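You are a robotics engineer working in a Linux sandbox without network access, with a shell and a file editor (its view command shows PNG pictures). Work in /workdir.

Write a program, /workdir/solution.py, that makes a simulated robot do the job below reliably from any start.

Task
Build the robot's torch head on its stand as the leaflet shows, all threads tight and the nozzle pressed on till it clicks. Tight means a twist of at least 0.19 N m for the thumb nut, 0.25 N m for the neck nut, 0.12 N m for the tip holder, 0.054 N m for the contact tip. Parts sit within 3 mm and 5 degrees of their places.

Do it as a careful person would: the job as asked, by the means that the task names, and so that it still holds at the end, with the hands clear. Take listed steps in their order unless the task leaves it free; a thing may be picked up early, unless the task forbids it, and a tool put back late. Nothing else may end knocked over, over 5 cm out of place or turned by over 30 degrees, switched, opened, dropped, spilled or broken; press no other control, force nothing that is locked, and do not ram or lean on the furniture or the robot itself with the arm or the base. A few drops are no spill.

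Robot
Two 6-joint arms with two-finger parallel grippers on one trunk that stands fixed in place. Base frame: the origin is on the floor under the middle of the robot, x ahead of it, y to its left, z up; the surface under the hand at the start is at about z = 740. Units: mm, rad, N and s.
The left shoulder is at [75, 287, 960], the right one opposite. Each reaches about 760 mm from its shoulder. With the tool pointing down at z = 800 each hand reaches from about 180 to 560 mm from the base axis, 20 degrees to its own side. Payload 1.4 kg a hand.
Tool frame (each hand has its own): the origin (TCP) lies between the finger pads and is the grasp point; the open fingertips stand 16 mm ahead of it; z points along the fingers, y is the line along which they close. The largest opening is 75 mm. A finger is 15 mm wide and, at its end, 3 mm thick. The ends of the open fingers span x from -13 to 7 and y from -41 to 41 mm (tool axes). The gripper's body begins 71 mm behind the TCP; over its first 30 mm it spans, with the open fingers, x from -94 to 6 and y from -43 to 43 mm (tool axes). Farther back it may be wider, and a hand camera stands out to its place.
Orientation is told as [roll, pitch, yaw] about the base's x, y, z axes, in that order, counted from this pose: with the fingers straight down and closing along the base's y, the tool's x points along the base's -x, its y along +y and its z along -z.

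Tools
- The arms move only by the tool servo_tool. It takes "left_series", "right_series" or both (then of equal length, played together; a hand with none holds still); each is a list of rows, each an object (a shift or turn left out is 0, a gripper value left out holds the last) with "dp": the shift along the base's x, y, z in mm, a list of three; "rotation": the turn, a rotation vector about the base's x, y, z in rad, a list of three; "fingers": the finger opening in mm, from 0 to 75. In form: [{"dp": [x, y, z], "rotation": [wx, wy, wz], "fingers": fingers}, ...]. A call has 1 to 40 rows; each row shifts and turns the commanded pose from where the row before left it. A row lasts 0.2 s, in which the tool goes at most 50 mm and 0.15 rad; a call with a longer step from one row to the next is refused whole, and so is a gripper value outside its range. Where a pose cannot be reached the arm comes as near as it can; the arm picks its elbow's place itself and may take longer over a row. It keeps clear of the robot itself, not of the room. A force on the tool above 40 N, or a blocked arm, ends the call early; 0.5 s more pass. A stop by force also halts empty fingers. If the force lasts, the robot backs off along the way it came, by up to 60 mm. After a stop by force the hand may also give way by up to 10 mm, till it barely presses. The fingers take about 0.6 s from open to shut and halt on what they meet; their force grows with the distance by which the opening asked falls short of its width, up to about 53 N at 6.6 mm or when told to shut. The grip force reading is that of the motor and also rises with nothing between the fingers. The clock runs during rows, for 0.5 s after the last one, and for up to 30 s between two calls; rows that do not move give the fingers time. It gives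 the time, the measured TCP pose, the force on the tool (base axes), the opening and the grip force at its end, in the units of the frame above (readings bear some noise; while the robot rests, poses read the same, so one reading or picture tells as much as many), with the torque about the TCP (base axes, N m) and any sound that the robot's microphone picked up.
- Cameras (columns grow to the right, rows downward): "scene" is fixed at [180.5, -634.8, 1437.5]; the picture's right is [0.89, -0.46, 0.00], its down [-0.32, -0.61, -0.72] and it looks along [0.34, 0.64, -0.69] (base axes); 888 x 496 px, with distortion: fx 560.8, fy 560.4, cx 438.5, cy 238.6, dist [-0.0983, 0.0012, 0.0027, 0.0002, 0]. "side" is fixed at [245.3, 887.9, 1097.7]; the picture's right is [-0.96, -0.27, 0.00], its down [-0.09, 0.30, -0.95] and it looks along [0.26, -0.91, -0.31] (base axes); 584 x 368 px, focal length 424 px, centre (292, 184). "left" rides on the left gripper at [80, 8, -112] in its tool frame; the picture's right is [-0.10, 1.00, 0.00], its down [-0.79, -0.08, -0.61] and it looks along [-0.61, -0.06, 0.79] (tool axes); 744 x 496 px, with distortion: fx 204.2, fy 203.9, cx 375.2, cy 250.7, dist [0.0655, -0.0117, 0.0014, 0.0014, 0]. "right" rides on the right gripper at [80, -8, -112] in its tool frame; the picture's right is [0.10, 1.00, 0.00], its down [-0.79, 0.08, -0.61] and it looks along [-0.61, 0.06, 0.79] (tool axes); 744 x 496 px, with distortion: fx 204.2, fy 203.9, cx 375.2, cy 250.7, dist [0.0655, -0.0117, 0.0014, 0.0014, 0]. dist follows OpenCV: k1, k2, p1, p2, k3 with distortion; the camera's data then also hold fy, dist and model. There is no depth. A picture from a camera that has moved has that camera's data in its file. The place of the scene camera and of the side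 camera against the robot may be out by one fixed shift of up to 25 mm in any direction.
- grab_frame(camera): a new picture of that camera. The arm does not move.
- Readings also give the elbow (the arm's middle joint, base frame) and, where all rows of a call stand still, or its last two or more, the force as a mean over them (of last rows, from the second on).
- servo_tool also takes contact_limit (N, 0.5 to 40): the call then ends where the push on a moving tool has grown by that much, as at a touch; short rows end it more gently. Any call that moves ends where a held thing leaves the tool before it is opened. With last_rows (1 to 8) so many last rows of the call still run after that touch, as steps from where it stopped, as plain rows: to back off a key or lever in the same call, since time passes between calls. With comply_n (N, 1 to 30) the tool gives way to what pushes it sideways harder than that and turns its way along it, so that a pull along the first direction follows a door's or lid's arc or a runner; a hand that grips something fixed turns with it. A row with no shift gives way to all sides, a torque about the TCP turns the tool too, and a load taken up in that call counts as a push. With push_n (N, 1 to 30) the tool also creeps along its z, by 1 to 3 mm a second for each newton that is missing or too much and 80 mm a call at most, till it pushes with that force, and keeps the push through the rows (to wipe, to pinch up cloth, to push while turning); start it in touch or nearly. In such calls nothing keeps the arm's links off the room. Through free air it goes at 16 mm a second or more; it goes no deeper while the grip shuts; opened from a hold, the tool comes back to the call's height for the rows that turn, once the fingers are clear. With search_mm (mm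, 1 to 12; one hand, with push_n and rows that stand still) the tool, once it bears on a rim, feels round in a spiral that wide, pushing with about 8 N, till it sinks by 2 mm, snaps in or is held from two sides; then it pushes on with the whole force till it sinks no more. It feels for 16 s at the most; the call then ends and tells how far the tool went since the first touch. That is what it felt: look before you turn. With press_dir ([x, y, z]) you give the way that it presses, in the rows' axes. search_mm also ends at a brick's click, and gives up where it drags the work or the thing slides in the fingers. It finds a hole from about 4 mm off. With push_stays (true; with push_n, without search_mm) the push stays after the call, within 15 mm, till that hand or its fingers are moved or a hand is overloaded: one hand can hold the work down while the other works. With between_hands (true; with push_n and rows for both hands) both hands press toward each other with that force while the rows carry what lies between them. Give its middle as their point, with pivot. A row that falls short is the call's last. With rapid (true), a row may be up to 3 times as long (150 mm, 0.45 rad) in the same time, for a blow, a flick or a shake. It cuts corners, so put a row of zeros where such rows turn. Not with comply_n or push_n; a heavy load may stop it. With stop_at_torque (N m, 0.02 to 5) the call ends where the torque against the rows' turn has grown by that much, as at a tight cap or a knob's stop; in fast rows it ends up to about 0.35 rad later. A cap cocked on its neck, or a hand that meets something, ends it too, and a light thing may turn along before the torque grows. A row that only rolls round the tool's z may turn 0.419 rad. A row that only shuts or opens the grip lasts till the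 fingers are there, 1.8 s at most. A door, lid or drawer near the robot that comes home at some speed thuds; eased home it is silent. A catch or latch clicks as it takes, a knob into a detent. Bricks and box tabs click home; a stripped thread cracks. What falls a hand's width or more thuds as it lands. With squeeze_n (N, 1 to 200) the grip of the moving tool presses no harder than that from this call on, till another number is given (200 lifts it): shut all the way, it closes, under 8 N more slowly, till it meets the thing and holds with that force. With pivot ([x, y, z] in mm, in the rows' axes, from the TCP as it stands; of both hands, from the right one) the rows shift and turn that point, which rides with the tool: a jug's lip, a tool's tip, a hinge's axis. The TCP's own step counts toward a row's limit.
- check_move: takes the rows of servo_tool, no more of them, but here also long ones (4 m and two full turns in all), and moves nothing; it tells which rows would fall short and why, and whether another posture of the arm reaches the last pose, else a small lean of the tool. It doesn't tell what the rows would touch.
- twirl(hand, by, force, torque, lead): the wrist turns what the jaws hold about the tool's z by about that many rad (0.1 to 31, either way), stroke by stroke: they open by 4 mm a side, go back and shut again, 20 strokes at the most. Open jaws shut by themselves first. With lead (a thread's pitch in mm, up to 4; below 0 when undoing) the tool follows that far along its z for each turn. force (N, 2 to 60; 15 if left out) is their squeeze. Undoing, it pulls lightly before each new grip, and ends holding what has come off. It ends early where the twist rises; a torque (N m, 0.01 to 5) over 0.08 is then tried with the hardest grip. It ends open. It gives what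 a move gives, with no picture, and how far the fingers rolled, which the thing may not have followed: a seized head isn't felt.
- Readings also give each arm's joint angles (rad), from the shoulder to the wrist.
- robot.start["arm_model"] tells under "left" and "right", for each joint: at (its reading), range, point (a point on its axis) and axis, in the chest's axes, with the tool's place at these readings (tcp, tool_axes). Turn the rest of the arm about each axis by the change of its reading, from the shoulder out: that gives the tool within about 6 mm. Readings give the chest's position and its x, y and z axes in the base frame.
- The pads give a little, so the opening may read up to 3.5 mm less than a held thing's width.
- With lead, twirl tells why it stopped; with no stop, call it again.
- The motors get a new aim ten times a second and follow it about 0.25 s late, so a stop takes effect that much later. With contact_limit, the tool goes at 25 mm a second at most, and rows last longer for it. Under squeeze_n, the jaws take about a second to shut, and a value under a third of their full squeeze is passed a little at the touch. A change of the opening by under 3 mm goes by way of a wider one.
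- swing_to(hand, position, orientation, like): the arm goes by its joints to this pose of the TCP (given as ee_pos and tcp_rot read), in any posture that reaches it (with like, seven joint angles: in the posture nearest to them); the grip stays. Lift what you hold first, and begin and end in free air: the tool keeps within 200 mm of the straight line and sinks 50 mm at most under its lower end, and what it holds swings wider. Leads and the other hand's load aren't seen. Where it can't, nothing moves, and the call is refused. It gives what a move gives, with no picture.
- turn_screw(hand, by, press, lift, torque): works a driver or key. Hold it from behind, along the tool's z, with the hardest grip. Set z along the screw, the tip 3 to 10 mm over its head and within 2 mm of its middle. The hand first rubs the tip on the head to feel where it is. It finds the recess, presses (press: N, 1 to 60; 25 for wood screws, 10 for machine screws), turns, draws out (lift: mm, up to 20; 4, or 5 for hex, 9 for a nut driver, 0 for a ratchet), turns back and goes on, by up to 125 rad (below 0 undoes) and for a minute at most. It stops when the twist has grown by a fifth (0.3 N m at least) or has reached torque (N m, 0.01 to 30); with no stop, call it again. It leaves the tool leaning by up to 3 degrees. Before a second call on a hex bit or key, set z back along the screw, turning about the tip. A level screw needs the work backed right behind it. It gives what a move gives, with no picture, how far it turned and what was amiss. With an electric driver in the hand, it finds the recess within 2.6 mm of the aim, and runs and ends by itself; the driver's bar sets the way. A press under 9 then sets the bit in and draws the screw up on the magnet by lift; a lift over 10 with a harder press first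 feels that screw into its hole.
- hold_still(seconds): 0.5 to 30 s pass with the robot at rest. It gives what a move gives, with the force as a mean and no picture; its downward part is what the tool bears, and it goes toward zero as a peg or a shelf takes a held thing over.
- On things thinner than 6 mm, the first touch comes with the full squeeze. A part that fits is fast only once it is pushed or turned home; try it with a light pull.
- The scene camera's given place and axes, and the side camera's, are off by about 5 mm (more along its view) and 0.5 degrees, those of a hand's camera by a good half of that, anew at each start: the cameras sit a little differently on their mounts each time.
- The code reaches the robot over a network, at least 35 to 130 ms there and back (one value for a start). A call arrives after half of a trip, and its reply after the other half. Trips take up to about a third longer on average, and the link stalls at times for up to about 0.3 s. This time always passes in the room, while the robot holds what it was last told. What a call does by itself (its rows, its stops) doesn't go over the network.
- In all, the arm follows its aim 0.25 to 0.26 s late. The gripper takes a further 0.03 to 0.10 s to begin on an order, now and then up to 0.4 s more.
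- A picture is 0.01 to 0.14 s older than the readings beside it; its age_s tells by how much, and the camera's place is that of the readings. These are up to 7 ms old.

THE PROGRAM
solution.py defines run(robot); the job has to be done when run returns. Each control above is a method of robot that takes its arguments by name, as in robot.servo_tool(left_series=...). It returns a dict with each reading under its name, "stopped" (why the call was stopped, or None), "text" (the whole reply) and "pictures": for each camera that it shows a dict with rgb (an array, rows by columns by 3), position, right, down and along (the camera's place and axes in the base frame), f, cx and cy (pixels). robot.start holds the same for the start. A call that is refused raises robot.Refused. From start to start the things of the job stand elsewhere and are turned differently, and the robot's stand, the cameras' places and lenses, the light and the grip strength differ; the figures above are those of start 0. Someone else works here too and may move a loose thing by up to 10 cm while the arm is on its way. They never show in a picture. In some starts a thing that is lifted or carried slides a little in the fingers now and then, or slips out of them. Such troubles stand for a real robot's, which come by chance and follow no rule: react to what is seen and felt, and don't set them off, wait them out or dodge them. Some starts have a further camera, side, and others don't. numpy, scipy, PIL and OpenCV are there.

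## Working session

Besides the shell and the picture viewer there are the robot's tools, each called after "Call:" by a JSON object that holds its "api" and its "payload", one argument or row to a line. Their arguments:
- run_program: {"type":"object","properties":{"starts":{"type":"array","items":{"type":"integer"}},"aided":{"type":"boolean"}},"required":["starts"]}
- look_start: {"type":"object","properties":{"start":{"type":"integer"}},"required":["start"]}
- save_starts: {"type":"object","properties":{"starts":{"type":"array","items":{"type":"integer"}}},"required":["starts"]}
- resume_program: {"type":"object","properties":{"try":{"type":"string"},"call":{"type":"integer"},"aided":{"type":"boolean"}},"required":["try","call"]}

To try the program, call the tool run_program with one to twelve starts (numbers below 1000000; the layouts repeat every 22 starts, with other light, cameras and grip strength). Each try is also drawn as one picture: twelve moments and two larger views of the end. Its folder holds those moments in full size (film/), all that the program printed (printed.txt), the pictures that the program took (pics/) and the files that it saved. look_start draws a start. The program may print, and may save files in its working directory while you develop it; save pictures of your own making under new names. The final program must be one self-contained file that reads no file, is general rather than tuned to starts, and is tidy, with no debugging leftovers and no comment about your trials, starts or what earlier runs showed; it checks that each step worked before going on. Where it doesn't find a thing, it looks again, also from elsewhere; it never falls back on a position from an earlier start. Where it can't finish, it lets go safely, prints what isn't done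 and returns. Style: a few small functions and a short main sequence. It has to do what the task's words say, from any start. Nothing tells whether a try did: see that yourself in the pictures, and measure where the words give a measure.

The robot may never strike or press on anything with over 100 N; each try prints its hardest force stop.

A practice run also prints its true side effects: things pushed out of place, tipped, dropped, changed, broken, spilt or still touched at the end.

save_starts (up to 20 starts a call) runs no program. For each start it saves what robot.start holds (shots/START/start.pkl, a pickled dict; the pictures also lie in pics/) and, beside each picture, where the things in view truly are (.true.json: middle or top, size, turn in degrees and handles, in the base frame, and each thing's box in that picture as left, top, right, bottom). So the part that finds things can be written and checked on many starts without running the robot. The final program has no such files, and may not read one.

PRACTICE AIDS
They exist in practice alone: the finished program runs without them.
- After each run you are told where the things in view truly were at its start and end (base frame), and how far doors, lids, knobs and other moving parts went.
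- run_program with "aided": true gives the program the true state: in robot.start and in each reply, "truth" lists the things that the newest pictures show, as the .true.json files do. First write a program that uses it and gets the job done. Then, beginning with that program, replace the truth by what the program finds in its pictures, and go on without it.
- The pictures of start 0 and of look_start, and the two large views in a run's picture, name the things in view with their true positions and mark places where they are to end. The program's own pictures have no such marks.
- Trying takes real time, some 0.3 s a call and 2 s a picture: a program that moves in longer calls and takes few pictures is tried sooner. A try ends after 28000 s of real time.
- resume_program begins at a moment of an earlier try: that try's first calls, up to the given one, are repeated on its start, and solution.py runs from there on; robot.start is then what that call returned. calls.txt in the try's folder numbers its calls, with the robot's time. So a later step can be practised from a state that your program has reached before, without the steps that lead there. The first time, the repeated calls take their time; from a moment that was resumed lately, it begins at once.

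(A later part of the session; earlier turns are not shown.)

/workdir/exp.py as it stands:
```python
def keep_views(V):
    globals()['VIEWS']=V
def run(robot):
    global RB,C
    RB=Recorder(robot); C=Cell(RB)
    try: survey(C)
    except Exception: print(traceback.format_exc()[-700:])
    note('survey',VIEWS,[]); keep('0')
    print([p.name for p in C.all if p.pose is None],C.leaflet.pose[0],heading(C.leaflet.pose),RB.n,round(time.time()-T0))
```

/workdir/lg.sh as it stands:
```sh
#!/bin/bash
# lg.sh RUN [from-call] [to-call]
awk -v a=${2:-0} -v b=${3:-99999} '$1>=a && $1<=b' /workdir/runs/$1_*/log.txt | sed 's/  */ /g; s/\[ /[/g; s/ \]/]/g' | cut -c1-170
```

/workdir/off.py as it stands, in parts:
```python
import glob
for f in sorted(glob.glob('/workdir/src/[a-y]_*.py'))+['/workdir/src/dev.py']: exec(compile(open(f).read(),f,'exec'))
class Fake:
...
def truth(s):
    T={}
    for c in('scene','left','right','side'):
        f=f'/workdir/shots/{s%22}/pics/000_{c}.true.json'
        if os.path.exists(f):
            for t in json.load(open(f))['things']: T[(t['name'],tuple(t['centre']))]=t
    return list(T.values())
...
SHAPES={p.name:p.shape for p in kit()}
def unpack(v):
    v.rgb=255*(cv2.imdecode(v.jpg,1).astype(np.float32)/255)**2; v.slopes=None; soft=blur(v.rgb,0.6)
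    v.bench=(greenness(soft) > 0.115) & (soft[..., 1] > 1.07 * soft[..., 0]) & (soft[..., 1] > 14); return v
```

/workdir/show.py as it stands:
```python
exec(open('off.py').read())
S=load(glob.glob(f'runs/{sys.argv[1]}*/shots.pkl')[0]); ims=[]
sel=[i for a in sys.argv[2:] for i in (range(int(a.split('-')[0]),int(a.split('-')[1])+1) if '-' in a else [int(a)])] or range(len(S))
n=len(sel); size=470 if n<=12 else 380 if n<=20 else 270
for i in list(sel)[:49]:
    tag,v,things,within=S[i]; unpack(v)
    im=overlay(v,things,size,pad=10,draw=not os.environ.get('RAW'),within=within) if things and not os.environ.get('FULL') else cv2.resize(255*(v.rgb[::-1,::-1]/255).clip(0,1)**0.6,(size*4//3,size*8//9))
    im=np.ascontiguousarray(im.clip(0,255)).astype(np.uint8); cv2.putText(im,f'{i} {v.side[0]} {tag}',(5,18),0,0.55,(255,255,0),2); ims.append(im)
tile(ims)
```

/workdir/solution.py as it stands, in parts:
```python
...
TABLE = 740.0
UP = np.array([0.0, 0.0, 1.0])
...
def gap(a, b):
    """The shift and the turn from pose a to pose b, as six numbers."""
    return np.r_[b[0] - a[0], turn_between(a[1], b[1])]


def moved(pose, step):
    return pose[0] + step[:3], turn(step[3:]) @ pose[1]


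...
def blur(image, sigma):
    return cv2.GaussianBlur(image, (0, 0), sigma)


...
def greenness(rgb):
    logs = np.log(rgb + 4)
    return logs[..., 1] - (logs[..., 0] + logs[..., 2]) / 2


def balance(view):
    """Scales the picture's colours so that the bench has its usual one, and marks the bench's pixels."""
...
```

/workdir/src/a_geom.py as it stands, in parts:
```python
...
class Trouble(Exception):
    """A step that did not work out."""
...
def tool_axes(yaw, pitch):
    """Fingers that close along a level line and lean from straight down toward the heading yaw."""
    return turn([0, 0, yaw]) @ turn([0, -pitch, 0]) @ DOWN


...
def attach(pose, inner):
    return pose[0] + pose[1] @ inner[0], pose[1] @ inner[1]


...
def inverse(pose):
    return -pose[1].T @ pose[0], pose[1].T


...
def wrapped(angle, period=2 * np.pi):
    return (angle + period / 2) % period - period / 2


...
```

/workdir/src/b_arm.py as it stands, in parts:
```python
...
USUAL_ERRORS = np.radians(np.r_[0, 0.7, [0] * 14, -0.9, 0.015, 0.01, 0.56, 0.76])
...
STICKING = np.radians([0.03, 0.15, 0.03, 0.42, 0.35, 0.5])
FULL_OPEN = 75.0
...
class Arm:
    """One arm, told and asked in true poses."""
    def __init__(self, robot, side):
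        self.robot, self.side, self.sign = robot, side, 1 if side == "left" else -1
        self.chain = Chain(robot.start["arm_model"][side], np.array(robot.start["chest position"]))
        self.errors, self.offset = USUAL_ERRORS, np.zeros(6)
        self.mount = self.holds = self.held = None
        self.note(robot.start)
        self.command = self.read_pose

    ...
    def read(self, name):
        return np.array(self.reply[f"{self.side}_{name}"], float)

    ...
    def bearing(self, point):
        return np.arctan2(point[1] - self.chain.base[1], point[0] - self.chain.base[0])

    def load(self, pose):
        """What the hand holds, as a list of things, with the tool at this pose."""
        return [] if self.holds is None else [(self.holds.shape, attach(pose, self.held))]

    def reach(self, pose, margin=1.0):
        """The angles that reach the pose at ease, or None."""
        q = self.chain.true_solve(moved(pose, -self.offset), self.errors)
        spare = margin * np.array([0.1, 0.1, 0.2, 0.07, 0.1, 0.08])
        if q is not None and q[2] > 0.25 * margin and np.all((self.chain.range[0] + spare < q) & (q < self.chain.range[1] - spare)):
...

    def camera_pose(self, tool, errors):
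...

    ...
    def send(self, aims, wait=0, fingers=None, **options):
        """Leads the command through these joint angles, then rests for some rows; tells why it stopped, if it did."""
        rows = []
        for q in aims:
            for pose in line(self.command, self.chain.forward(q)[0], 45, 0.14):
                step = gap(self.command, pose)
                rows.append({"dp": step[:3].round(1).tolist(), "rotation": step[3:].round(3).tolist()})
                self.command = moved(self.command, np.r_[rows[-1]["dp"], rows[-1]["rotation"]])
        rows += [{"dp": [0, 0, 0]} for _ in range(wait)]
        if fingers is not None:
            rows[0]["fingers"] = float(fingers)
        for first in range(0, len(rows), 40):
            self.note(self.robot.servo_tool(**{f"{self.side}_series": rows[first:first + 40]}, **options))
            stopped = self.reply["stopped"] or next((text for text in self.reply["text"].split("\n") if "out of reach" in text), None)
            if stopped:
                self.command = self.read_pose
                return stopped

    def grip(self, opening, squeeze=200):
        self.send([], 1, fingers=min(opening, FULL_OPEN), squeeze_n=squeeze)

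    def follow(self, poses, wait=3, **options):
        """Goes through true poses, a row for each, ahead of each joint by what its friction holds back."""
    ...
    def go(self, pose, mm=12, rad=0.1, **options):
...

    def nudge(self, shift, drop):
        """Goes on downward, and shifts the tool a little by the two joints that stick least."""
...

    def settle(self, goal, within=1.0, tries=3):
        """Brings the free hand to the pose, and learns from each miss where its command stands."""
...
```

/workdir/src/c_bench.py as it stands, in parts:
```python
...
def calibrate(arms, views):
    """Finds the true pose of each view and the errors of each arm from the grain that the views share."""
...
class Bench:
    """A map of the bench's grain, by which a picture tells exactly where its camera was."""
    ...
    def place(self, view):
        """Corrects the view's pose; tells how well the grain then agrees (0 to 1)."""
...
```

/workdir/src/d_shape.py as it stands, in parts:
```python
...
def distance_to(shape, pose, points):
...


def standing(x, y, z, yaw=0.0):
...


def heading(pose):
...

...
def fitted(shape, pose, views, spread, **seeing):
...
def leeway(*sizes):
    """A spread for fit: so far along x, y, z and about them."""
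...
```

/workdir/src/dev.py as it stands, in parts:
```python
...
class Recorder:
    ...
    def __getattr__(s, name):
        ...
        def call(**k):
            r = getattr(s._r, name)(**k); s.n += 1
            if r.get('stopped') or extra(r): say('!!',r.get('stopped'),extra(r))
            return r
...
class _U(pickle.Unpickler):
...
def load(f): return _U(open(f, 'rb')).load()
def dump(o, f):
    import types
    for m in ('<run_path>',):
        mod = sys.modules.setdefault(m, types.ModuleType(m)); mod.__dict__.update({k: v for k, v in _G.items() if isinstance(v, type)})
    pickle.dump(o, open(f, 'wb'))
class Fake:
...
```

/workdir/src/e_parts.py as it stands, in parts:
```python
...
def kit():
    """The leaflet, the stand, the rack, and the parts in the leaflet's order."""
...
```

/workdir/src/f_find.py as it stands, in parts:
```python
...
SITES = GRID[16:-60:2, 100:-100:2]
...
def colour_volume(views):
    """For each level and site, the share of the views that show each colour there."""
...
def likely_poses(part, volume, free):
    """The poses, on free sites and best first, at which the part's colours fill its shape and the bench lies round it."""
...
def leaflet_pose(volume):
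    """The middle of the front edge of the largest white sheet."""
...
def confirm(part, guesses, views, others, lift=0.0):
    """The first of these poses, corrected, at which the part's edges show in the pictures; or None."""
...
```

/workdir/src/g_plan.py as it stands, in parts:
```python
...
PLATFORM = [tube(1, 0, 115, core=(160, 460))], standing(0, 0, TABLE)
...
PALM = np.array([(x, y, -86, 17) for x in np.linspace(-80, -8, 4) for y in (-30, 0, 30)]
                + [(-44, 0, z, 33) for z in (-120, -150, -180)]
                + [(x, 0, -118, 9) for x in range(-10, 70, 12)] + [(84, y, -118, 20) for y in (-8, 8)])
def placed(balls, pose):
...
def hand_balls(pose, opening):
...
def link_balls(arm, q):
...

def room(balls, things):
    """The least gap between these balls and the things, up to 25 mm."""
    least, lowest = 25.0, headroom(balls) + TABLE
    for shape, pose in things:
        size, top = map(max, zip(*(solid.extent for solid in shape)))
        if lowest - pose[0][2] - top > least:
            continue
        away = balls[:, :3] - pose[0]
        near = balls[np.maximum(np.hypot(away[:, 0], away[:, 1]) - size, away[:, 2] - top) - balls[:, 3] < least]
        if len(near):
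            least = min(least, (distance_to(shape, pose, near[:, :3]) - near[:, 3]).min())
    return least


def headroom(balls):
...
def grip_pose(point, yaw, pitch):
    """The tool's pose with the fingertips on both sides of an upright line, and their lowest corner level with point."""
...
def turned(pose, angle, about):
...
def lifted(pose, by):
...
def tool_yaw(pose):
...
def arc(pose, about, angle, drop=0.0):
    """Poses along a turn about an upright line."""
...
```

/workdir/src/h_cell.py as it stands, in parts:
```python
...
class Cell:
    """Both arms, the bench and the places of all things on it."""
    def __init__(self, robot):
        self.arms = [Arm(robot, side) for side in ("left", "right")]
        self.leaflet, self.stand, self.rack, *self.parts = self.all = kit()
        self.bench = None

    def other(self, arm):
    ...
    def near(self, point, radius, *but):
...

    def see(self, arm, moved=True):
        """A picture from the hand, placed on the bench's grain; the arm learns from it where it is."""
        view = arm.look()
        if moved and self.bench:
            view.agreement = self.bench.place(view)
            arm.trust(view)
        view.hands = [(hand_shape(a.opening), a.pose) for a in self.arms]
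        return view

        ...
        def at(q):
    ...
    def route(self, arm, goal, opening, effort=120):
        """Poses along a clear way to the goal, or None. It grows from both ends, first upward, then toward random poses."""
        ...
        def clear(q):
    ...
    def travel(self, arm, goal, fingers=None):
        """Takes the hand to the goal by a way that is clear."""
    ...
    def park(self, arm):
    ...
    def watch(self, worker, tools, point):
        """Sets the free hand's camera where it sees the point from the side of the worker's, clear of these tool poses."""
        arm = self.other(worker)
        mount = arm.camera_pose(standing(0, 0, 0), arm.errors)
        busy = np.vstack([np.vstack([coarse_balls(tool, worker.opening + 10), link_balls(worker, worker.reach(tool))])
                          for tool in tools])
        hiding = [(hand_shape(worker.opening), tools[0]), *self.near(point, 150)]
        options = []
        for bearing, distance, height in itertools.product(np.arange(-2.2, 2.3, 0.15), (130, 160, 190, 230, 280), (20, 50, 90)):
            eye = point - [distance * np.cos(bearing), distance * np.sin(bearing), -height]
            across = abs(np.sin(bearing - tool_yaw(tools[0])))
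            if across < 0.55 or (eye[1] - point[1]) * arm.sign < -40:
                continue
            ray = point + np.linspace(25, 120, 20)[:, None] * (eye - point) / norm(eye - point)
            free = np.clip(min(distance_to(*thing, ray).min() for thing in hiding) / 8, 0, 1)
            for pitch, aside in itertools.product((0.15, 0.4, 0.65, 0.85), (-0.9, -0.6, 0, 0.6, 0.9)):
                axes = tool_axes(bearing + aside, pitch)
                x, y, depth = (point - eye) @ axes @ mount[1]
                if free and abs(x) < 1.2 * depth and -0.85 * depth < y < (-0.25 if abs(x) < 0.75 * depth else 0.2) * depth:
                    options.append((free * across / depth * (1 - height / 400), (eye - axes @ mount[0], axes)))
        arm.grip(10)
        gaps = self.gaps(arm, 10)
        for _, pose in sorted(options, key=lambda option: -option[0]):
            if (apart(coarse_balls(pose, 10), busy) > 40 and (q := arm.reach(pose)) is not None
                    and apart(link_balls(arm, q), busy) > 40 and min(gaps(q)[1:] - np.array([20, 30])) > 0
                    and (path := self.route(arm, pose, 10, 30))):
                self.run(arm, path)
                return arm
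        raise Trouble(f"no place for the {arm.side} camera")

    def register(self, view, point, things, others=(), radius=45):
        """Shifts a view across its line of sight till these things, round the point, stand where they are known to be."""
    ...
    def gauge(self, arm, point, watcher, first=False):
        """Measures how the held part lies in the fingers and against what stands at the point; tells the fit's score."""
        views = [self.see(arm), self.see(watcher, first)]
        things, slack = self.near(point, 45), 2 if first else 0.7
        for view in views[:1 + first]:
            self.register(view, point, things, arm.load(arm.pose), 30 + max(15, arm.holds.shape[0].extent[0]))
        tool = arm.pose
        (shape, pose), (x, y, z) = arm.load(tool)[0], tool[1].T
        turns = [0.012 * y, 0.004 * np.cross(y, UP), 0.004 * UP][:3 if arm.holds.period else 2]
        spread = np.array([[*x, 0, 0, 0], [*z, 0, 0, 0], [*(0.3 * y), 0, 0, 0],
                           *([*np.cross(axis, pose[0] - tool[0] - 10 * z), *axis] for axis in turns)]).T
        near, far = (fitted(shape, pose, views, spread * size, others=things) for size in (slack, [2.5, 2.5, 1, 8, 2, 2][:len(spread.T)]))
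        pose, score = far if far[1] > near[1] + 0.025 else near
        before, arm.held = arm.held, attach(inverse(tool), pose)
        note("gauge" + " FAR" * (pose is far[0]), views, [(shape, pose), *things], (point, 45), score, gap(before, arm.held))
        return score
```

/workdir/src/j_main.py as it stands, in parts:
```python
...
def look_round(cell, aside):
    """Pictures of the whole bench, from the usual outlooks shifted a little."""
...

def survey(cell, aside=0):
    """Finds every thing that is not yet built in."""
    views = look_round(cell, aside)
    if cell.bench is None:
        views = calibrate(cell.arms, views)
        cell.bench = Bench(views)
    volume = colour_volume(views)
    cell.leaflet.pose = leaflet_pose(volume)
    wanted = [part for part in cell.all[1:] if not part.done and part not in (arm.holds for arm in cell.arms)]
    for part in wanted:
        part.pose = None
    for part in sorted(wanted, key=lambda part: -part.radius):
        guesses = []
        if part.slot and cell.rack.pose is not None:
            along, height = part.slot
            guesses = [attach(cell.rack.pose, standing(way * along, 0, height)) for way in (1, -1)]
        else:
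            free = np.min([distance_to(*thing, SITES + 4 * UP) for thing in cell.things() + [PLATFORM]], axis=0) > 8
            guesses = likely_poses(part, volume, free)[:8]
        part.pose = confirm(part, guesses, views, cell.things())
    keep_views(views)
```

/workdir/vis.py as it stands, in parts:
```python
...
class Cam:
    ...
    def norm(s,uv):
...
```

```bash
cd /workdir && python3 - <<'E'
def sub(f,a,b,n=1):
    s=open(f).read(); assert s.count(a)>=1,(f,a); open(f,'w').write(s.replace(a,b) if n==0 else s.replace(a,b,n))
sub('src/b_arm.py','''            stopped = self.reply["stopped"] or next((text for text in self.reply["text"].split("\\n") if "out of reach" in text), None)
            if stopped:
                self.command = self.read_pose
                return stopped
''','''            text = self.reply["text"]
            stopped = self.reply["stopped"] or "out of reach" in text and "out of reach"
            self.clicks += any(row.startswith("heard") and ("snap" in row or "click" in row) for row in text.split("\\n"))
            if stopped:
                self.command = self.read_pose
            if self.holds and (self.opening < self.holds.width - 4 or "left the tool" in text):
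                lost, self.holds = self.holds, None
                raise Trouble(f"the {lost.name} has left the fingers")
            if stopped:
                return stopped
''')
sub('src/b_arm.py','''        self.errors, self.offset = USUAL_ERRORS, np.zeros(6)
''','''        self.errors, self.offset, self.clicks = USUAL_ERRORS, np.zeros(6), 0
''')
sub('src/h_cell.py','''        self.bench = None
''','''        self.bench, self.dice, self.daring = None, np.random.default_rng(0), 0.0
''')
sub('src/h_cell.py','''    def see(self, arm, moved=True):''','''    def on_torch(self, part):
        return part.pose is not None and norm((part.pose[0] - self.seat(part)[0])[:2]) < 6

    def whim(self):
        """An extra cost that makes each new attempt at a step go another way."""
        return self.dice.uniform(0, self.daring)

    def see(self, arm, moved=True):''')
sub('src/h_cell.py','''        for _, pose in sorted(options, key=lambda option: -option[0]):''','''        for _, pose in sorted(options, key=lambda option: -option[0] * (1 + 0.2 * self.whim())):''')
sub('src/h_cell.py','''        raise Trouble(f"no place for the {arm.side} camera")
''','')
sub('src/h_cell.py','''        views = [self.see(arm), self.see(watcher, first)]
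''','''        views = [self.see(arm)] + ([self.see(watcher, first)] if watcher else [])
''')
s=open('src/h_cell.py').read(); a=s.index("        near, far = (fitted(")
s=s[:a]+'''        guess, score = pose, 0
        for size in (slack, [2.5, 2.5, 1, 8, 2, 2], [6, 6, 1, 18, 6, 10]):
            if np.max(size) < 10 or score < 0.45:
                found = fitted(shape, guess, views, spread * np.resize(size, len(spread.T)), others=things)
                pose, score = found if found[1] > score + 0.025 else (pose, score)
        before, arm.held = arm.held, attach(inverse(tool), pose)
        note("gauge", views, [(shape, pose), *things], (point, 45), score, gap(before, arm.held))
        if score < 0.3:
            raise Trouble(f"the {arm.holds.name} is not in the fingers as it was")
'''
s=s.replace("against what stands at the point; tells the fit's score.","against what stands at the point.").replace("30 + max(15, arm.holds.shape[0].extent[0])","30 + max(15, arm.holds.radius)")
open('src/h_cell.py','w').write(s)
open('src/i_handle.py','w').write('''

# ---------------------------------------------------------------- choosing a grasp

PITCHES = (0.55, 0.45, 0.65, 0.35, 0.75, 0.25, 0.85, 0.15, 0.92)


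def grasp_pose(part, yaw, pitch):
    return grip_pose(part.pose[0] + UP * part.low, yaw, pitch)


def effort(cell, arm, tool, part, opening, rise):
    """How awkward it is to work on the part with the tool at this pose and so far above it."""
    joints = []
    for pose in (lifted(tool, rise), tool):
        joints.append(arm.reach(pose))
        if joints[-1] is None:
            return np.inf
    balls = np.vstack([hand_balls(lifted(tool, 3), min(opening, FULL_OPEN)), link_balls(arm, joints[1])])
    spare = min(room(balls, cell.things(part) + [PLATFORM]), headroom(placed(PALM, tool)))
    if spare < 2:
        return np.inf
    return 10 / spare + (0.35 / min(q[2] for q in joints)) ** 2 + 0.4 * joints[1][5] ** 2 + cell.whim()


def hidden(cell, arm, tool, part):
    """The share of the part that other things hide from the hand's camera."""
    eye = arm.camera_pose(tool, arm.errors)[0]
    ring = part.width / 2 * np.array([[1, 0, 0], [0, 1, 0], [-1, 0, 0], [0, -1, 0]])
    points = part.pose[0] + np.vstack([ring + UP * part.low, ring + UP * part.height])
    rays = points[:, None] + np.linspace(0.05, 0.95, 25)[:, None] * (eye - points)[:, None]
    return np.mean(np.any([np.zeros(8), *(distance_to(*thing, rays).min(1) < 0 for thing in cell.near(eye, 150, part))], axis=0))


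def placing(cell, arm, part, held, goal, rise):
    """The effort and the pose of the easiest way to set the part at the goal, turned as its shape allows."""
    tool = attach(goal, inverse(held))
    tools = [turned(tool, angle, goal[0]) for angle in np.arange(0, 6.2, part.period or 0.3)]
    return min(((effort(cell, arm, tool, part, part.width + 10, rise), tool) for tool in tools
                if abs(wrapped(tool_yaw(tool) - arm.bearing(goal[0]))) < (1.9 if part.period else 1.1)),
               key=lambda option: option[0], default=(np.inf, None))


def hover_for(cell, part):
    """How far over its seat the part is clear of what is built."""
    seat = cell.seat(part)[0]
    tops = [other.pose[0][2] + other.height for other in cell.parts if other.done and norm((other.pose[0] - seat)[:2]) < 5]
    return max([*tops, TABLE + part.entry]) + 16 - seat[2]


def lift_for(cell, part):
    """How far over its grasp the hand is clear of the part, and the part of what it stands in."""
    top = cell.seat(part)[0][2] + hover_for(cell, part) if cell.on_torch(part) else TABLE + 54 * bool(part.slot)
    return max(top - part.pose[0][2], part.height - part.low + 12)


def plan(cell, part, goal, rise):
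    """The arm, yaw and pitch of the easiest grasp that brings the part to the goal, or None."""
    least, best, lift = np.inf, None, lift_for(cell, part)
    for arm, pitch in itertools.product(cell.arms, PITCHES):
        yaws = (heading(part.pose) + np.array([0, np.pi]) if part is cell.parts[0]
                else arm.bearing(part.pose[0]) + np.arange(-1.5, 1.6, 0.25))
        takes = [(effort(cell, arm, grasp_pose(part, yaw, pitch), part, part.width + 20, lift)
                  + 6 * (pitch - 0.55) ** 2, yaw) for yaw in yaws]
        takes = sorted((cost + 4 * hidden(cell, arm, grasp_pose(part, yaw, pitch), part), yaw)
                       for cost, yaw in takes if cost < least)
        for cost, yaw in takes[:None if part.period else 1]:
            if cost < least:
                held = attach(inverse(grasp_pose(part, yaw, pitch)), part.pose)
                cost += placing(cell, arm, part, held, goal, rise)[0]
                if cost < least:
                    least, best = cost, (arm, yaw, pitch)
    say("plan", part.name, best and best[0].side, least, best and best[1], best and best[2])
    return best


# ---------------------------------------------------------------- taking and setting down

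def spot(cell, arm, part, slack, lift=0.0, least=0.3):
    """Looks at a standing part and corrects its pose."""
    view = cell.see(arm)
    spread = leeway(slack, slack, lift, 0, 0, slack * 0.008 * bool(part.period))
    pose, score = fitted(*part.thing, [view], spread, others=cell.near(part.pose[0], 150, part))
    note("spot", [view], [(part.shape, pose)], None, score, gap(part.pose, pose))
    if score < least:
        raise Trouble(f"the {part.name} is not where it was")
    part.pose = pose


def take(cell, arm, part, yaw, pitch):
    """Grips the part and lifts it."""
    rise, twist = lift_for(cell, part), yaw - heading(part.pose)
    cell.park(cell.other(arm))
    cell.travel(arm, lifted(grasp_pose(part, yaw, pitch), rise), fingers=min(part.width + 22, FULL_OPEN))
    for slack, least in ((4, 0.45), (1, 0.35)):
        spot(cell, arm, part, slack, least=least)
        arm.settle(grasp_pose(part, heading(part.pose) + twist, pitch))
    say("at grasp", gap(grasp_pose(part, heading(part.pose) + twist, pitch), arm.pose)[:3])
    arm.grip(0)
    say("opening", arm.opening, arm.read("grasp_force"))
    if abs(arm.opening - part.width + 1) > 3:
        raise Trouble(f"the fingers missed the {part.name}")
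    spot(cell, arm, part, 1, least=0)
    arm.holds, arm.held, part.pose = part, attach(inverse(arm.pose), part.pose), None
    arm.go(lifted(arm.pose, rise), mm=6)


def let_go(arm):
    part, arm.holds = arm.holds, None
    foot = attach(arm.pose, arm.held)
    part.pose = standing(*foot[0], heading(foot))
    arm.grip(part.width + 10)


def leave(arm, part):
    """Raises the open hand off the part, as far as the arm reaches."""
    heights = np.linspace(0, part.height - part.low + 10, 8)[1:]
    arm.follow(itertools.takewhile(lambda pose: arm.reach(pose, 0) is not None, (lifted(arm.pose, z) for z in heights)))


def sink(arm, axis, floor, rim, press=7.0):
    """Lowers the held part along an upright line till its foot is at the floor or something bears it.

    It goes slowly near the height of the rim.
    """
    lag, aside, foot = 0.0, np.zeros(2), attach(arm.pose, arm.held)[0]
    while foot[2] > floor + 0.7 and lag < press:
        drop = 2 if abs(foot[2] - rim) < 5 or lag > 3.5 else 4
        miss = axis - foot[:2]
        shift = np.clip(aside + 0.8 * miss * (norm(miss) > (0.7 if foot[2] < rim - 3 else 0.2)), -5, 5) - aside
        before, aside = foot, aside + shift
        if arm.nudge(shift, drop):
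            return
        foot = attach(arm.pose, arm.held)[0]
        lag = max(0.0, lag + drop - before[2] + foot[2])
        state(arm, standing(*axis, rim, heading(attach(arm.pose, arm.held))), f"sink {lag:.1f}")


def lower(cell, arm, watcher, goal, point):
    """Lowers the held part to the goal. Where it meets a rim, it rises and aims anew, each time a little elsewhere."""
    rim = point[2]
    for attempt in range(10):
        axis = goal[0][:2] + 0.35 * np.sqrt(max(attempt - 1, 0)) * np.array([np.cos(2.4 * attempt), np.sin(2.4 * attempt)])
        for height in (15, 11)[attempt == 0:]:
            arm.go(attach((np.r_[axis, rim + height], goal[1]), inverse(arm.held)), mm=6)
        for height in (5.5, 3):
            sink(arm, axis, rim + height, rim)
            cell.gauge(arm, point, watcher)
            state(arm, (np.r_[axis, rim], goal[1]), "gauged")
        sink(arm, axis, goal[0][2] - 3, rim, 7 + 0.6 * attempt)
        cell.gauge(arm, point, watcher)
        state(arm, goal, "blocked")
        rim = attach(arm.pose, arm.held)[0][2]
        if rim < goal[0][2] + min(2.5, (point[2] - goal[0][2]) / 2):
            return
    raise Trouble(f"the {arm.holds.name} does not go on")


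def put(cell, arm):
    """Sets the held part on the torch, as far as it goes without turning or pressing."""
    part = arm.holds
    seat, rise = cell.seat(part), hover_for(cell, part)
    cost, tool = placing(cell, arm, part, arm.held, seat, rise)
    if cost == np.inf:
        raise Trouble(f"no way to bring the {part.name} to its place")
    seat, entry = attach(tool, arm.held), part.entry - part.seat
    point = seat[0] + UP * entry
    cell.park(cell.other(arm))
    cell.travel(arm, lifted(tool, rise))
    watcher = cell.watch(arm, [lifted(tool, entry + 3), lifted(tool, rise), tool], point)
    say("watcher", watcher and watcher.pose[0], "worker", tool_yaw(tool))
    cell.gauge(arm, point, watcher, first=True)
    state(arm, seat, "gauged")
    lower(cell, arm, watcher, lifted(seat, part.free), point)
    cell.park(cell.other(arm))
    if part.lead:
        start_thread(cell, arm)
    else:
        let_go(arm)
    part.pose = np.r_[seat[0][:2], part.pose[0][2]], part.pose[1]
    leave(arm, part)
    return arm


def free_places(cell, part):
    """Poses on the bench where the part would have room, those before the stand first."""
    sites = np.array([(x, y, TABLE + 4) for x in range(320, 620, 30) for y in range(-300, 420, 30)], float)
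    sites = sites[np.min([distance_to(*thing, sites) for thing in cell.things(part)], axis=0) > part.radius + 30]
    handy = cell.stand.pose[0] * [1, 0.5, 1] - [110, 0, 0]
    return [standing(x, y, TABLE, yaw) for x, y, _ in sorted(sites, key=lambda site: norm(site - handy))[:40:3]
            for yaw in np.arange(0, part.period or 0.01, 0.8)]


def set_down(cell, arm, goals):
    """Stands the held part on the bench, at the first of the goals that the hand can reach."""
    part = arm.holds
    for goal in goals:
        cost, tool = placing(cell, arm, part, arm.held, goal, 25)
        if cost < np.inf and (path := cell.route(arm, lifted(tool, 25), arm.opening, 30)):
            cell.run(arm, path)
            cell.see(arm)
            arm.go(lifted(tool, 8), mm=6)
            sink(arm, goal[0][:2], TABLE - 2, TABLE)
            let_go(arm)
            part.pose = standing(*part.pose[0][:2], TABLE, heading(part.pose))
            return leave(arm, part)
    raise Trouble(f"no place to set the {part.name} down")


def bring_nearer(cell, part):
    """Moves a part that no grasp brings to the torch to a place from which one does."""
    for goal in free_places(cell, part):
        if grasp := plan(cell, part, goal, 25):
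            here, part.pose = part.pose, goal
            onward = plan(cell, part, cell.seat(part), hover_for(cell, part))
            part.pose = here
            if onward:
                take(cell, grasp[0], part, *grasp[1:])
                return set_down(cell, grasp[0], [goal, *free_places(cell, part)])
    raise Trouble(f"no grasp for the {part.name}")


def fetch(cell, part):
    """Picks the part up with a grasp that suits its place on the torch; tells the arm."""
    for _ in range(3):
        if grasp := plan(cell, part, cell.seat(part), hover_for(cell, part)):
            take(cell, grasp[0], part, *grasp[1:])
            return grasp[0]
        bring_nearer(cell, part)
    raise Trouble(f"no grasp for the {part.name}")


# ---------------------------------------------------------------- turning and pressing home

def sweep(cell, arm, part, tool):
    """The widest run of turns about the part that the tool can make, as its clockwise and its other end."""
    angles, things, free = np.arange(-2.2, 2.25, 0.1), cell.near(part.pose[0], 250, part), []
    for angle in angles:
        pose = turned(tool, angle, part.pose[0])
        q = arm.reach(pose)
        free.append(q is not None and room(np.vstack([hand_balls(lifted(pose, 2), part.width + 9), link_balls(arm, q)]), things, 3) > 2)
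    runs, count = ndimage.label(free)
    return max((angles[runs == i + 1][[0, -1]] for i in range(count)), key=np.ptp, default=np.zeros(2))


def start_thread(cell, arm):
    """Gives the held part its first turn, lets it go and turns back."""
    tool, part = arm.pose, arm.holds
    part.pose = attach(tool, arm.held)
    axis, angle = part.pose[0], min(0, sweep(cell, arm, part, tool)[0])
    arm.follow(arc(lifted(tool, -2), axis, angle), wait=1, stop_at_torque=0.3)
    angle = wrapped(tool_yaw(arm.pose) - tool_yaw(tool))
    let_go(arm)
    arm.follow(arc(turned(tool, angle, axis), axis, -angle))


def close_in(cell, arm, part, yaw, pitch):
    """Brings the open fingers to both sides of a part on the torch."""
    cell.park(cell.other(arm))
    cell.travel(arm, lifted(grasp_pose(part, yaw, pitch), part.height - part.low + 10), fingers=part.width + 16)
    spot(cell, arm, part, 0, 2.5)
    arm.settle(grasp_pose(part, yaw, pitch))
    arm.grip(part.width + 10)


def measure(cell, arm, part, lift):
    """How far over its seat the part stands, measured against what is round it."""
    view, things, seat = cell.see(arm), cell.near(part.pose[0], 45, part), cell.seat(part)[0]
    cell.register(view, part.pose[0], things, [part.thing])
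    pose, score = fitted(*part.thing, [view], leeway(0, 0, lift), others=things)
    note("measure", [view], [(part.shape, pose), *things], (pose[0], 45), score, [*(pose[0] - seat), 0, 0, 0])
    if score < 0.3:
        raise Trouble(f"the {part.name} is not on the torch")
    part.pose = pose
    return pose[0][2] - seat[2]


def stroke(arm, part, pitch, yaw, angle):
    """Turns the part clockwise from this yaw; tells whether it was too tight for that."""
    axis, tool = part.pose[0], grasp_pose(part, yaw, pitch)
    arm.settle(tool, within=1.5, tries=2)
    arm.grip(0, squeeze=part.squeeze)
    stopped = arm.follow(arc(lifted(tool, -0.5), axis, -angle, angle * part.lead / 2 / np.pi), wait=0,
                         stop_at_torque=1.4 * part.tight)
    say("stroke", angle, arm.opening, arm.read("grasp_force"), arm.read("ft_torque")[2], arm.read("wrist_force"), yaw - tool_yaw(arm.pose))
    arm.grip(part.width + 11)
    return bool(stopped) and "torque" in stopped


def swivel(arm, part, pitch, yaw):
    """Turns the open hand about the part to this yaw."""
    now = tool_yaw(arm.pose)
    arm.follow(arc(grasp_pose(part, now, pitch), part.pose[0], yaw - now), wait=2)


def screw(cell, part):
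    """Turns the part down, stroke by stroke, till three in a row end at more than the twist that it needs."""
    seat, options = cell.seat(part)[0], []
    for arm, pitch in itertools.product(cell.arms, (0.35, 0.5, 0.65, 0.8)):
        last, first = arm.bearing(seat) + sweep(cell, arm, part, grasp_pose(part, arm.bearing(seat), pitch))
        if arm.reach(lifted(grasp_pose(part, (first + last) / 2, pitch), part.height - part.low + 10)) is not None:
            options.append((first - last - 0.5 * abs(pitch - 0.55) - 0.2 * cell.whim(), arm, pitch, (first + last) / 2, first - last))
    if not options:
        raise Trouble(f"no way to turn the {part.name}")
    _, arm, pitch, middle, widest = max(options, key=lambda option: option[0])
    say("screw", arm.side, pitch, middle, widest)
    close_in(cell, arm, part, middle, pitch)
    heights, stalls, angle = [measure(cell, arm, part, 2.5)], 0, widest
    while stalls < 3 and len(heights) < 70 and (len(heights) < 9 or heights[-9] - heights[-1] > 0.4):
        swivel(arm, part, pitch, middle + angle / 2)
        stalls = stalls + 1 if stroke(arm, part, pitch, middle + angle / 2, angle) else 0
        swivel(arm, part, pitch, middle)
        heights.append(measure(cell, arm, part, 0.6))
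        slowed = heights[-1] < 1.5 and heights[-2] - heights[-1] < 0.06 * part.lead * angle
        angle = min(widest, 1.0) if stalls or slowed else widest
    leave(arm, part)
    if heights[-1] > 1.8:
        raise Trouble(f"the {part.name} does not turn down")
    return arm


def press(cell, part):
    """Grips the part, with the fingers as steep as they reach, and presses it down till it clicks."""
    seat, rise = cell.seat(part)[0], part.height - part.low + 10
    options = [(effort(cell, arm, grasp_pose(part, arm.bearing(seat), pitch), part, part.width + 16, rise) + 8 * pitch, arm, pitch)
               for arm, pitch in itertools.product(cell.arms, PITCHES)]
    _, arm, pitch = min(options, key=lambda option: option[0])
    close_in(cell, arm, part, arm.bearing(seat), pitch)
    if measure(cell, arm, part, 2.5) > 1.5:
        arm.settle(grasp_pose(part, arm.bearing(seat), pitch))
        arm.grip(0)
        clicks, before = arm.clicks, arm.pose[0]
        for _ in range(14):
            if arm.nudge((0, 0), 2.5) or arm.clicks > clicks or arm.read("wrist_force")[2] > 32:
                break
            say("press", pitch, arm.pose[0] - before, arm.read("wrist_force"))
        arm.go(arm.pose)
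        arm.grip(part.width + 10)
    leave(arm, part)
    return arm
''')
sub('src/g_plan.py','''def room(balls, things):
    """The least gap between these balls and the things, up to 25 mm."""
    least, lowest = 25.0, headroom(balls) + TABLE
''','''def room(balls, things, least=25.0):
    """The least gap between these balls and the things, if it is under the one given."""
    lowest = headroom(balls) + TABLE
''')
s=open('src/j_main.py').read(); a=s.index("def survey")
s=s[:a]+'''def guesses_for(cell, part, volume):
    """Where the part may be: in its slot in the rack, on the bench, or on the torch."""
    if part.slot and cell.rack.pose is not None:
        yield from (attach(cell.rack.pose, standing(way * part.slot[0], 0, part.slot[1])) for way in (1, -1))
    free = np.min([distance_to(*thing, SITES + 4 * UP) for thing in cell.things() + [PLATFORM]], axis=0) > 8
    yield from likely_poses(part, volume, free)[:8]


def survey(cell):
    """Finds every thing that is not yet on the torch or in a hand."""
    views = look_round(cell, cell.dice.uniform(-8, 8) * cell.daring)
    if cell.bench is None:
        views = calibrate(cell.arms, views)
        cell.bench = Bench(views)
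    volume = colour_volume(views)
    cell.leaflet.pose = leaflet_pose(volume)
    wanted = [part for part in cell.all[:0:-1] if not part.done and part not in (arm.holds for arm in cell.arms)]
    for part in wanted:
        part.pose = None
    for part in sorted(wanted, key=lambda part: -part.radius):
        part.pose = confirm(part, guesses_for(cell, part, volume), views, cell.things())
    cell.stand.done = cell.stand.pose is not None
    part = next(part for part in cell.parts if not part.done)
    if part.pose is None and part in wanted and cell.stand.done:
        heights = np.arange(0, part.entry - part.seat + 3, 4)
        part.pose = confirm(part, [lifted(cell.seat(part), z) for z in heights], views, cell.things(), lift=2)
    note("survey", views, [])


# ---------------------------------------------------------------- the job

def check(cell, arm, part):
    """Looks whether the part sits in its place."""
    seat = cell.seat(part)
    spot(cell, arm, part, 0.5, 1.5)
    miss = gap(seat, part.pose)
    say("rests", part.name, miss)
    if norm(miss[:2]) > 3.5 or miss[2] > 2.5:
        raise Trouble(f"the {part.name} is {norm(miss[:3]):.0f} mm from its place")
    if not part.period:
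        part.pose = standing(*seat[0][:2], part.pose[0][2])
    part.done = True


def fit_part(cell, part):
    """Takes the part from wherever it is now to its place, and makes it fast."""
    arm = next((arm for arm in cell.arms if arm.holds), None)
    if not cell.stand.done or arm is None and part.pose is None:
        raise Trouble(f"the {part.name if cell.stand.done else 'stand'} is not to be seen")
    if arm or not cell.on_torch(part) or part.pose[0][2] > TABLE + part.seat + part.free + 3:
        arm = put(cell, arm or fetch(cell, part))
    if part.lead:
        arm = screw(cell, part)
    elif part.free or arm is None:
        arm = press(cell, part)
    check(cell, arm, part)


def back_off(cell):
    """Opens empty fingers and raises both hands from whatever they were at."""
    for arm in cell.arms:
        if not arm.holds:
            arm.go(arm.pose)
            arm.grip(min(arm.opening + 10, FULL_OPEN))
        rise = hover_for(cell, arm.holds) + cell.seat(arm.holds)[0][2] - attach(arm.pose, arm.held)[0][2] if arm.holds else 40
        if arm.pose[0][2] < TABLE + 240:
            poses = (lifted(arm.pose, z) for z in np.arange(5, max(rise, 20), 5))
            arm.follow(itertools.takewhile(lambda pose: arm.reach(pose, 0) is not None, poses))


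def recover(cell, attempt):
    """Gets ready for another attempt: a held part is tried once more as it is, then set down and found anew."""
    back_off(cell)
    for arm in cell.arms:
        if arm.holds and not arm.holds.slot and attempt % 2:
            cell.park(cell.other(arm))
            set_down(cell, arm, free_places(cell, arm.holds))
    if not any(arm.holds for arm in cell.arms):
        survey(cell)


def install(cell, part):
    """Tries the part, each time a little otherwise, till it is in place; tells whether it is."""
    for attempt in range(6):
        cell.daring = 1.5 * bool(attempt)
        try:
            if attempt or cell.bench is None:
                recover(cell, attempt - 1)
            fit_part(cell, part)
            return True
        except Trouble as trouble:
            print(f"{part.name}: {trouble}")
            say("TROUBLE", trouble)
    return False


def clear_hands(cell):
    """Sets down what is held and takes both hands away."""
    for arm in sorted(cell.arms, key=lambda arm: arm.holds is not None):
        try:
            if arm.holds:
                back_off(cell)
                set_down(cell, arm, free_places(cell, arm.holds))
            cell.park(arm)
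        except Trouble as trouble:
            print(trouble)


def run(robot):
    cell = Cell(robot)
    for part in cell.parts:
        if not install(cell, part):
            break
    clear_hands(cell)
    missing = [part.name for part in cell.parts if not part.done]
    print("Not done: " + ", ".join(missing) if missing else "The torch head is built.")
'''
open('src/j_main.py','w').write(s)
E
cat > dry.py <<'E'
"""kinematic dry run of the planner: dry.py layouts..."""
exec(open('off.py').read())
INFO=[]
def say(*a):
    if os.environ.get('V'): print('   ',*[round(float(x),2) if isinstance(x,(float,np.floating)) else x for x in a])
    if a[0]=='watcher' and a[1] is None: INFO.append('nowatch')
    if a[0]=='plan' and a[3]>8: INFO.append(f'{a[1][-6:]}:{a[3]:.0f}')
    if a[0]=='screw' and a[4]<1.5: INFO.append(f'sweep{a[4]:.1f}')
def note(*a,**k): pass
def state(*a): pass
def extra(r): return []
ROWS=[0]
def send(s,aims,wait=0,fingers=None,**k):
    if len(aims): s.q=aims[-1]
    ROWS[0]+=len(aims)+wait
    if fingers is not None: s.reply=dict(s.reply); s.reply[s.side+'_opening']=fingers if fingers else s.W
Arm.send=send; STICKING*=0; Arm.settle=lambda s,g,**k:s.go(g); Arm.nudge=lambda *a:'x'
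def spot(cell,arm,part,*a,**k): arm.W=part.width-1
Cell.gauge=lambda *a,**k:0.6; Cell.see=lambda *a:None
def lower(cell,arm,watcher,goal,*a,**k): arm.go(attach(goal,inverse(arm.held)))
def measure(cell,arm,part,l): part.pose=cell.seat(part); arm.W=part.width-1; return 0
def stroke(*a): return True
def sink(arm,axis,floor,*a): arm.go(lifted(arm.pose,-8))
LEAF={0:(714,-71,0),1:(643,102,.16),2:(710,10,.07),3:(688,6,.17),4:(678,-11,.07),5:(703,27,.05),6:(704,-35,0),7:(696,106,-.1),8:(709,2,.03),9:(690,157,-.07),10:(671,22,.02),11:(716,31,.28),14:(680,0,-.05),16:(715,-130,-.03),19:(680,40,-.07)}
def cell_for(s):
    C=load('/workdir/runs/043_start46/st_0.pkl')['cell']; C.leaflet,C.stand,C.rack,*C.parts=C.all=kit(); C.dice=np.random.default_rng(0); C.daring=0
    for a in C.arms: a.clicks=0
    for t in truth(s):
        if t['name'] in SHAPES and t['name']!='leaflet':
            part=[p for p in C.parts if p.name==t['name'] and p.pose is None][0]
            part.pose=standing(*t['centre'][:2],t['foot_top_z'][0],np.radians(t['yaw']))
    n=C.parts[5].pose[0]
    for k,d in((C.stand,[-80,155]),(C.rack,[0,-60])): k.pose=standing(*(n[:2]+d),740,-np.pi/2)
    if C.parts[7].pose is None: C.parts[7].pose=standing(*C.rack.pose[0][:2],744)
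    x,y,a=LEAF.get(s,(690,n[1]+120,0)); C.leaflet.pose=standing(x,y,740,a); C.stand.done=True
    return C
if __name__=='__main__':
  for s in map(int,sys.argv[1:]):
    C=cell_for(s); t=time.time(); ROWS[0]=0; INFO.clear()
    for part in C.parts:
        try: fit_part(C,part)
        except Trouble as e:
            INFO.append(f'{part.name}: {e}'); part.pose=C.seat(part); part.done=True
            for a in C.arms: a.holds=a.held=None; a.q=a.reach((np.array([230.0,530*a.sign,990]),tool_axes(0.9*a.sign,0.1)))
    print(s,round(time.time()-t),ROWS[0],*[k for k,_ in itertools.groupby(INFO)],sep=' | ',flush=True)
E
timeout 560 python3 dry.py 0 1 2 3 4 5 6 7 8 9 10 > o1.txt 2>&1 & timeout 560 python3 dry.py 11 12 13 14 15 16 17 18 19 20 21 > o2.txt 2>&1; wait; cat o1.txt o2.txt
```

```text
0 | 30 | 4719
1 | 27 | 4253
2 | 27 | 4527
3 | 29 | 4680
4 | 25 | 4357
5 | 25 | 4502
6 | 34 | 4628
7 | 32 | 4283
8 | 30 | 4668
9 | 29 | 3873 | mb nut:inf | thumb nut: no grasp for the thumb nut
10 | 32 | 4616
11 | 32 | 4613
12 | 29 | 4806
13 | 26 | 4612
14 | 27 | 4457 |  plate:inf | insulating plate: no grasp for the insulating plate
15 | 25 | 4050
16 | 29 | 4047
17 | 33 | 3900 |  plate:inf | insulating plate: no grasp for the insulating plate
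18 | 30 | 4474
19 | 29 | 4660
20 | 30 | 3327 |  plate:inf | insulating plate: no grasp for the insulating plate | mb nut:inf | thumb nut: no grasp for the thumb nut
21 | 33 | 4495
```

```bash
cd /workdir && python3 - <<'E'
def sub(f,a,b,n=1):
    s=open(f).read(); assert s.count(a)>=1,(f,a); open(f,'w').write(s.replace(a,b) if n==0 else s.replace(a,b,n))
open('lab.py','w').write('''import json, resource, copy
NSHOT=[0]; T0=time.time(); LOG=[]
def say(*a):
    t=' '.join(str(round(float(x),2) if isinstance(x,(float,np.floating)) else x) for x in a)
    LOG.append(f'{RB.n:5d} {time.time()-T0:5.0f} {t}')
    with open('log.txt','a') as f: f.write(LOG[-1]+'\\n')
def note(tag,views,things,within=None,score=0,step=np.zeros(6)):
    step=np.array(step,float)
    say(f'#{NSHOT[0]}',tag,score,step[:3].round(2),np.degrees(step[3:]).round(1),[(round(float(getattr(v,'agreement',0)),2),)+((v.registered[0].round(1).tolist(),round(float(v.registered[1]),2)) if hasattr(v,'registered') else ()) for v in views[:2]])
    for v in views:
        u=copy.copy(v); u.jpg=cv2.imencode('.jpg',v.raw,[cv2.IMWRITE_JPEG_QUALITY,96,cv2.IMWRITE_JPEG_SAMPLING_FACTOR,cv2.IMWRITE_JPEG_SAMPLING_FACTOR_444])[1]
        u.raw=u.bench=None; u.side=v.arm.side; u.arm=None; dump((tag,u,things,within),'shots.pkl','ab'); NSHOT[0]+=1
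def begin(robot,f):
    global L,R,RB,C
    st=load(f); C=st['cell']; RB=Recorder(robot,st['calls'])
    for old,new in zip(C.all,kit()): new.pose=old.pose; new.done=old.done; old.__dict__.update(new.__dict__)
    for a in C.arms:
        a.robot=RB; was=a.read_pose; a.note(robot.start); d=gap(was,a.read_pose)
        if norm(d[:3])>3: print('replay differs',a.side,d); a.command=moved(a.command,d)
    L,R=C.arms; return C
def keep(tag):
    dump(dict(cell=C,calls=RB.n),f'st_{tag}.pkl'); r=resource.getrusage(0); say('state',tag,'calls',RB.n,'cpu',int(r.ru_utime+r.ru_stime),'MB',r.ru_maxrss//1024)
def extra(reply):
    return [l[:110] for l in reply['text'].split('\\n') if not l.startswith(('left_','right_','chest','clock','taken','stops so far','left joints','right joints','stopped in'))]
def state(arm,goal,tag=''):
    p=attach(arm.pose,arm.held); e=gap(goal,p); c=gap(arm.read_pose,arm.command)
    say(tag,'e',e[:3].round(1),np.degrees(e[3:]).round(1),'cmd',c[:3].round(1),'F',arm.read('wrist_force'),arm.opening)
''')
sub('src/dev.py',"def dump(o, f):","def dump(o, f, mode='wb'):")
sub('src/dev.py',"    pickle.dump(o, open(f, 'wb'))","    with open(f, mode) as h: pickle.dump(o, h)\ndef loads(f):\n    h = open(f, 'rb'); out = []\n    while h.peek(1): out.append(_U(h).load())\n    return out")
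sub('src/dev.py',"say('!!',r.get('stopped'),extra(r))","say('!!',(r.get('stopped') or '')[:90],extra(r) or '')")
sub('off.py',"""    v.rgb=255*(cv2.imdecode(v.jpg,1).astype(np.float32)/255)**2; v.slopes=None; soft=blur(v.rgb,0.6)
    v.bench=(greenness(soft) > 0.115) & (soft[..., 1] > 1.07 * soft[..., 0]) & (soft[..., 1] > 14); return v""","""    v.raw=cv2.imdecode(v.jpg,1); v.gain=np.ones(3,np.float32); balance(v); return v""")
sub('show.py',"S=load(glob.glob(f'runs/{sys.argv[1]}*/shots.pkl')[0])","S=loads(glob.glob(f'runs/*{sys.argv[1]}/shots.pkl')[-1])")
open('exp.py','w').write('''_install, _run, _Cell = install, run, Cell.__init__
STATE=None
def install(cell,part):
    if part.done: return True
    say('PART',part.name); ok=_install(cell,part); keep(cell.parts.index(part)+1); return ok
def run(robot):
    global RB,C
    if STATE: begin(robot,STATE)
    else: RB=Recorder(robot); C=Cell(RB)
    try:
        for part in C.parts:
            if not install(C,part): break
        clear_hands(C)
    except Exception: print(traceback.format_exc()[-700:]); say(traceback.format_exc()); keep('x')
    print('NOT DONE',[p.name for p in C.parts if not p.done],LOG[-1][:60])
''')
open('lg.sh','w').write('''#!/bin/bash
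# lg.sh RUNDIR-suffix [from-call] [to-call]
f=$(ls -d /workdir/runs/*$1 | tail -1)
awk -v a=${2:-0} -v b=${3:-99999} '$1>=a && $1<=b' $f/log.txt | sed 's/  */ /g; s/\\[ /[/g; s/ \\]/]/g' | cut -c1-150
''')
E
./mk.sh; python3 -m pyflakes solution.py 2>/dev/null | head
```

```text
(no output)
```

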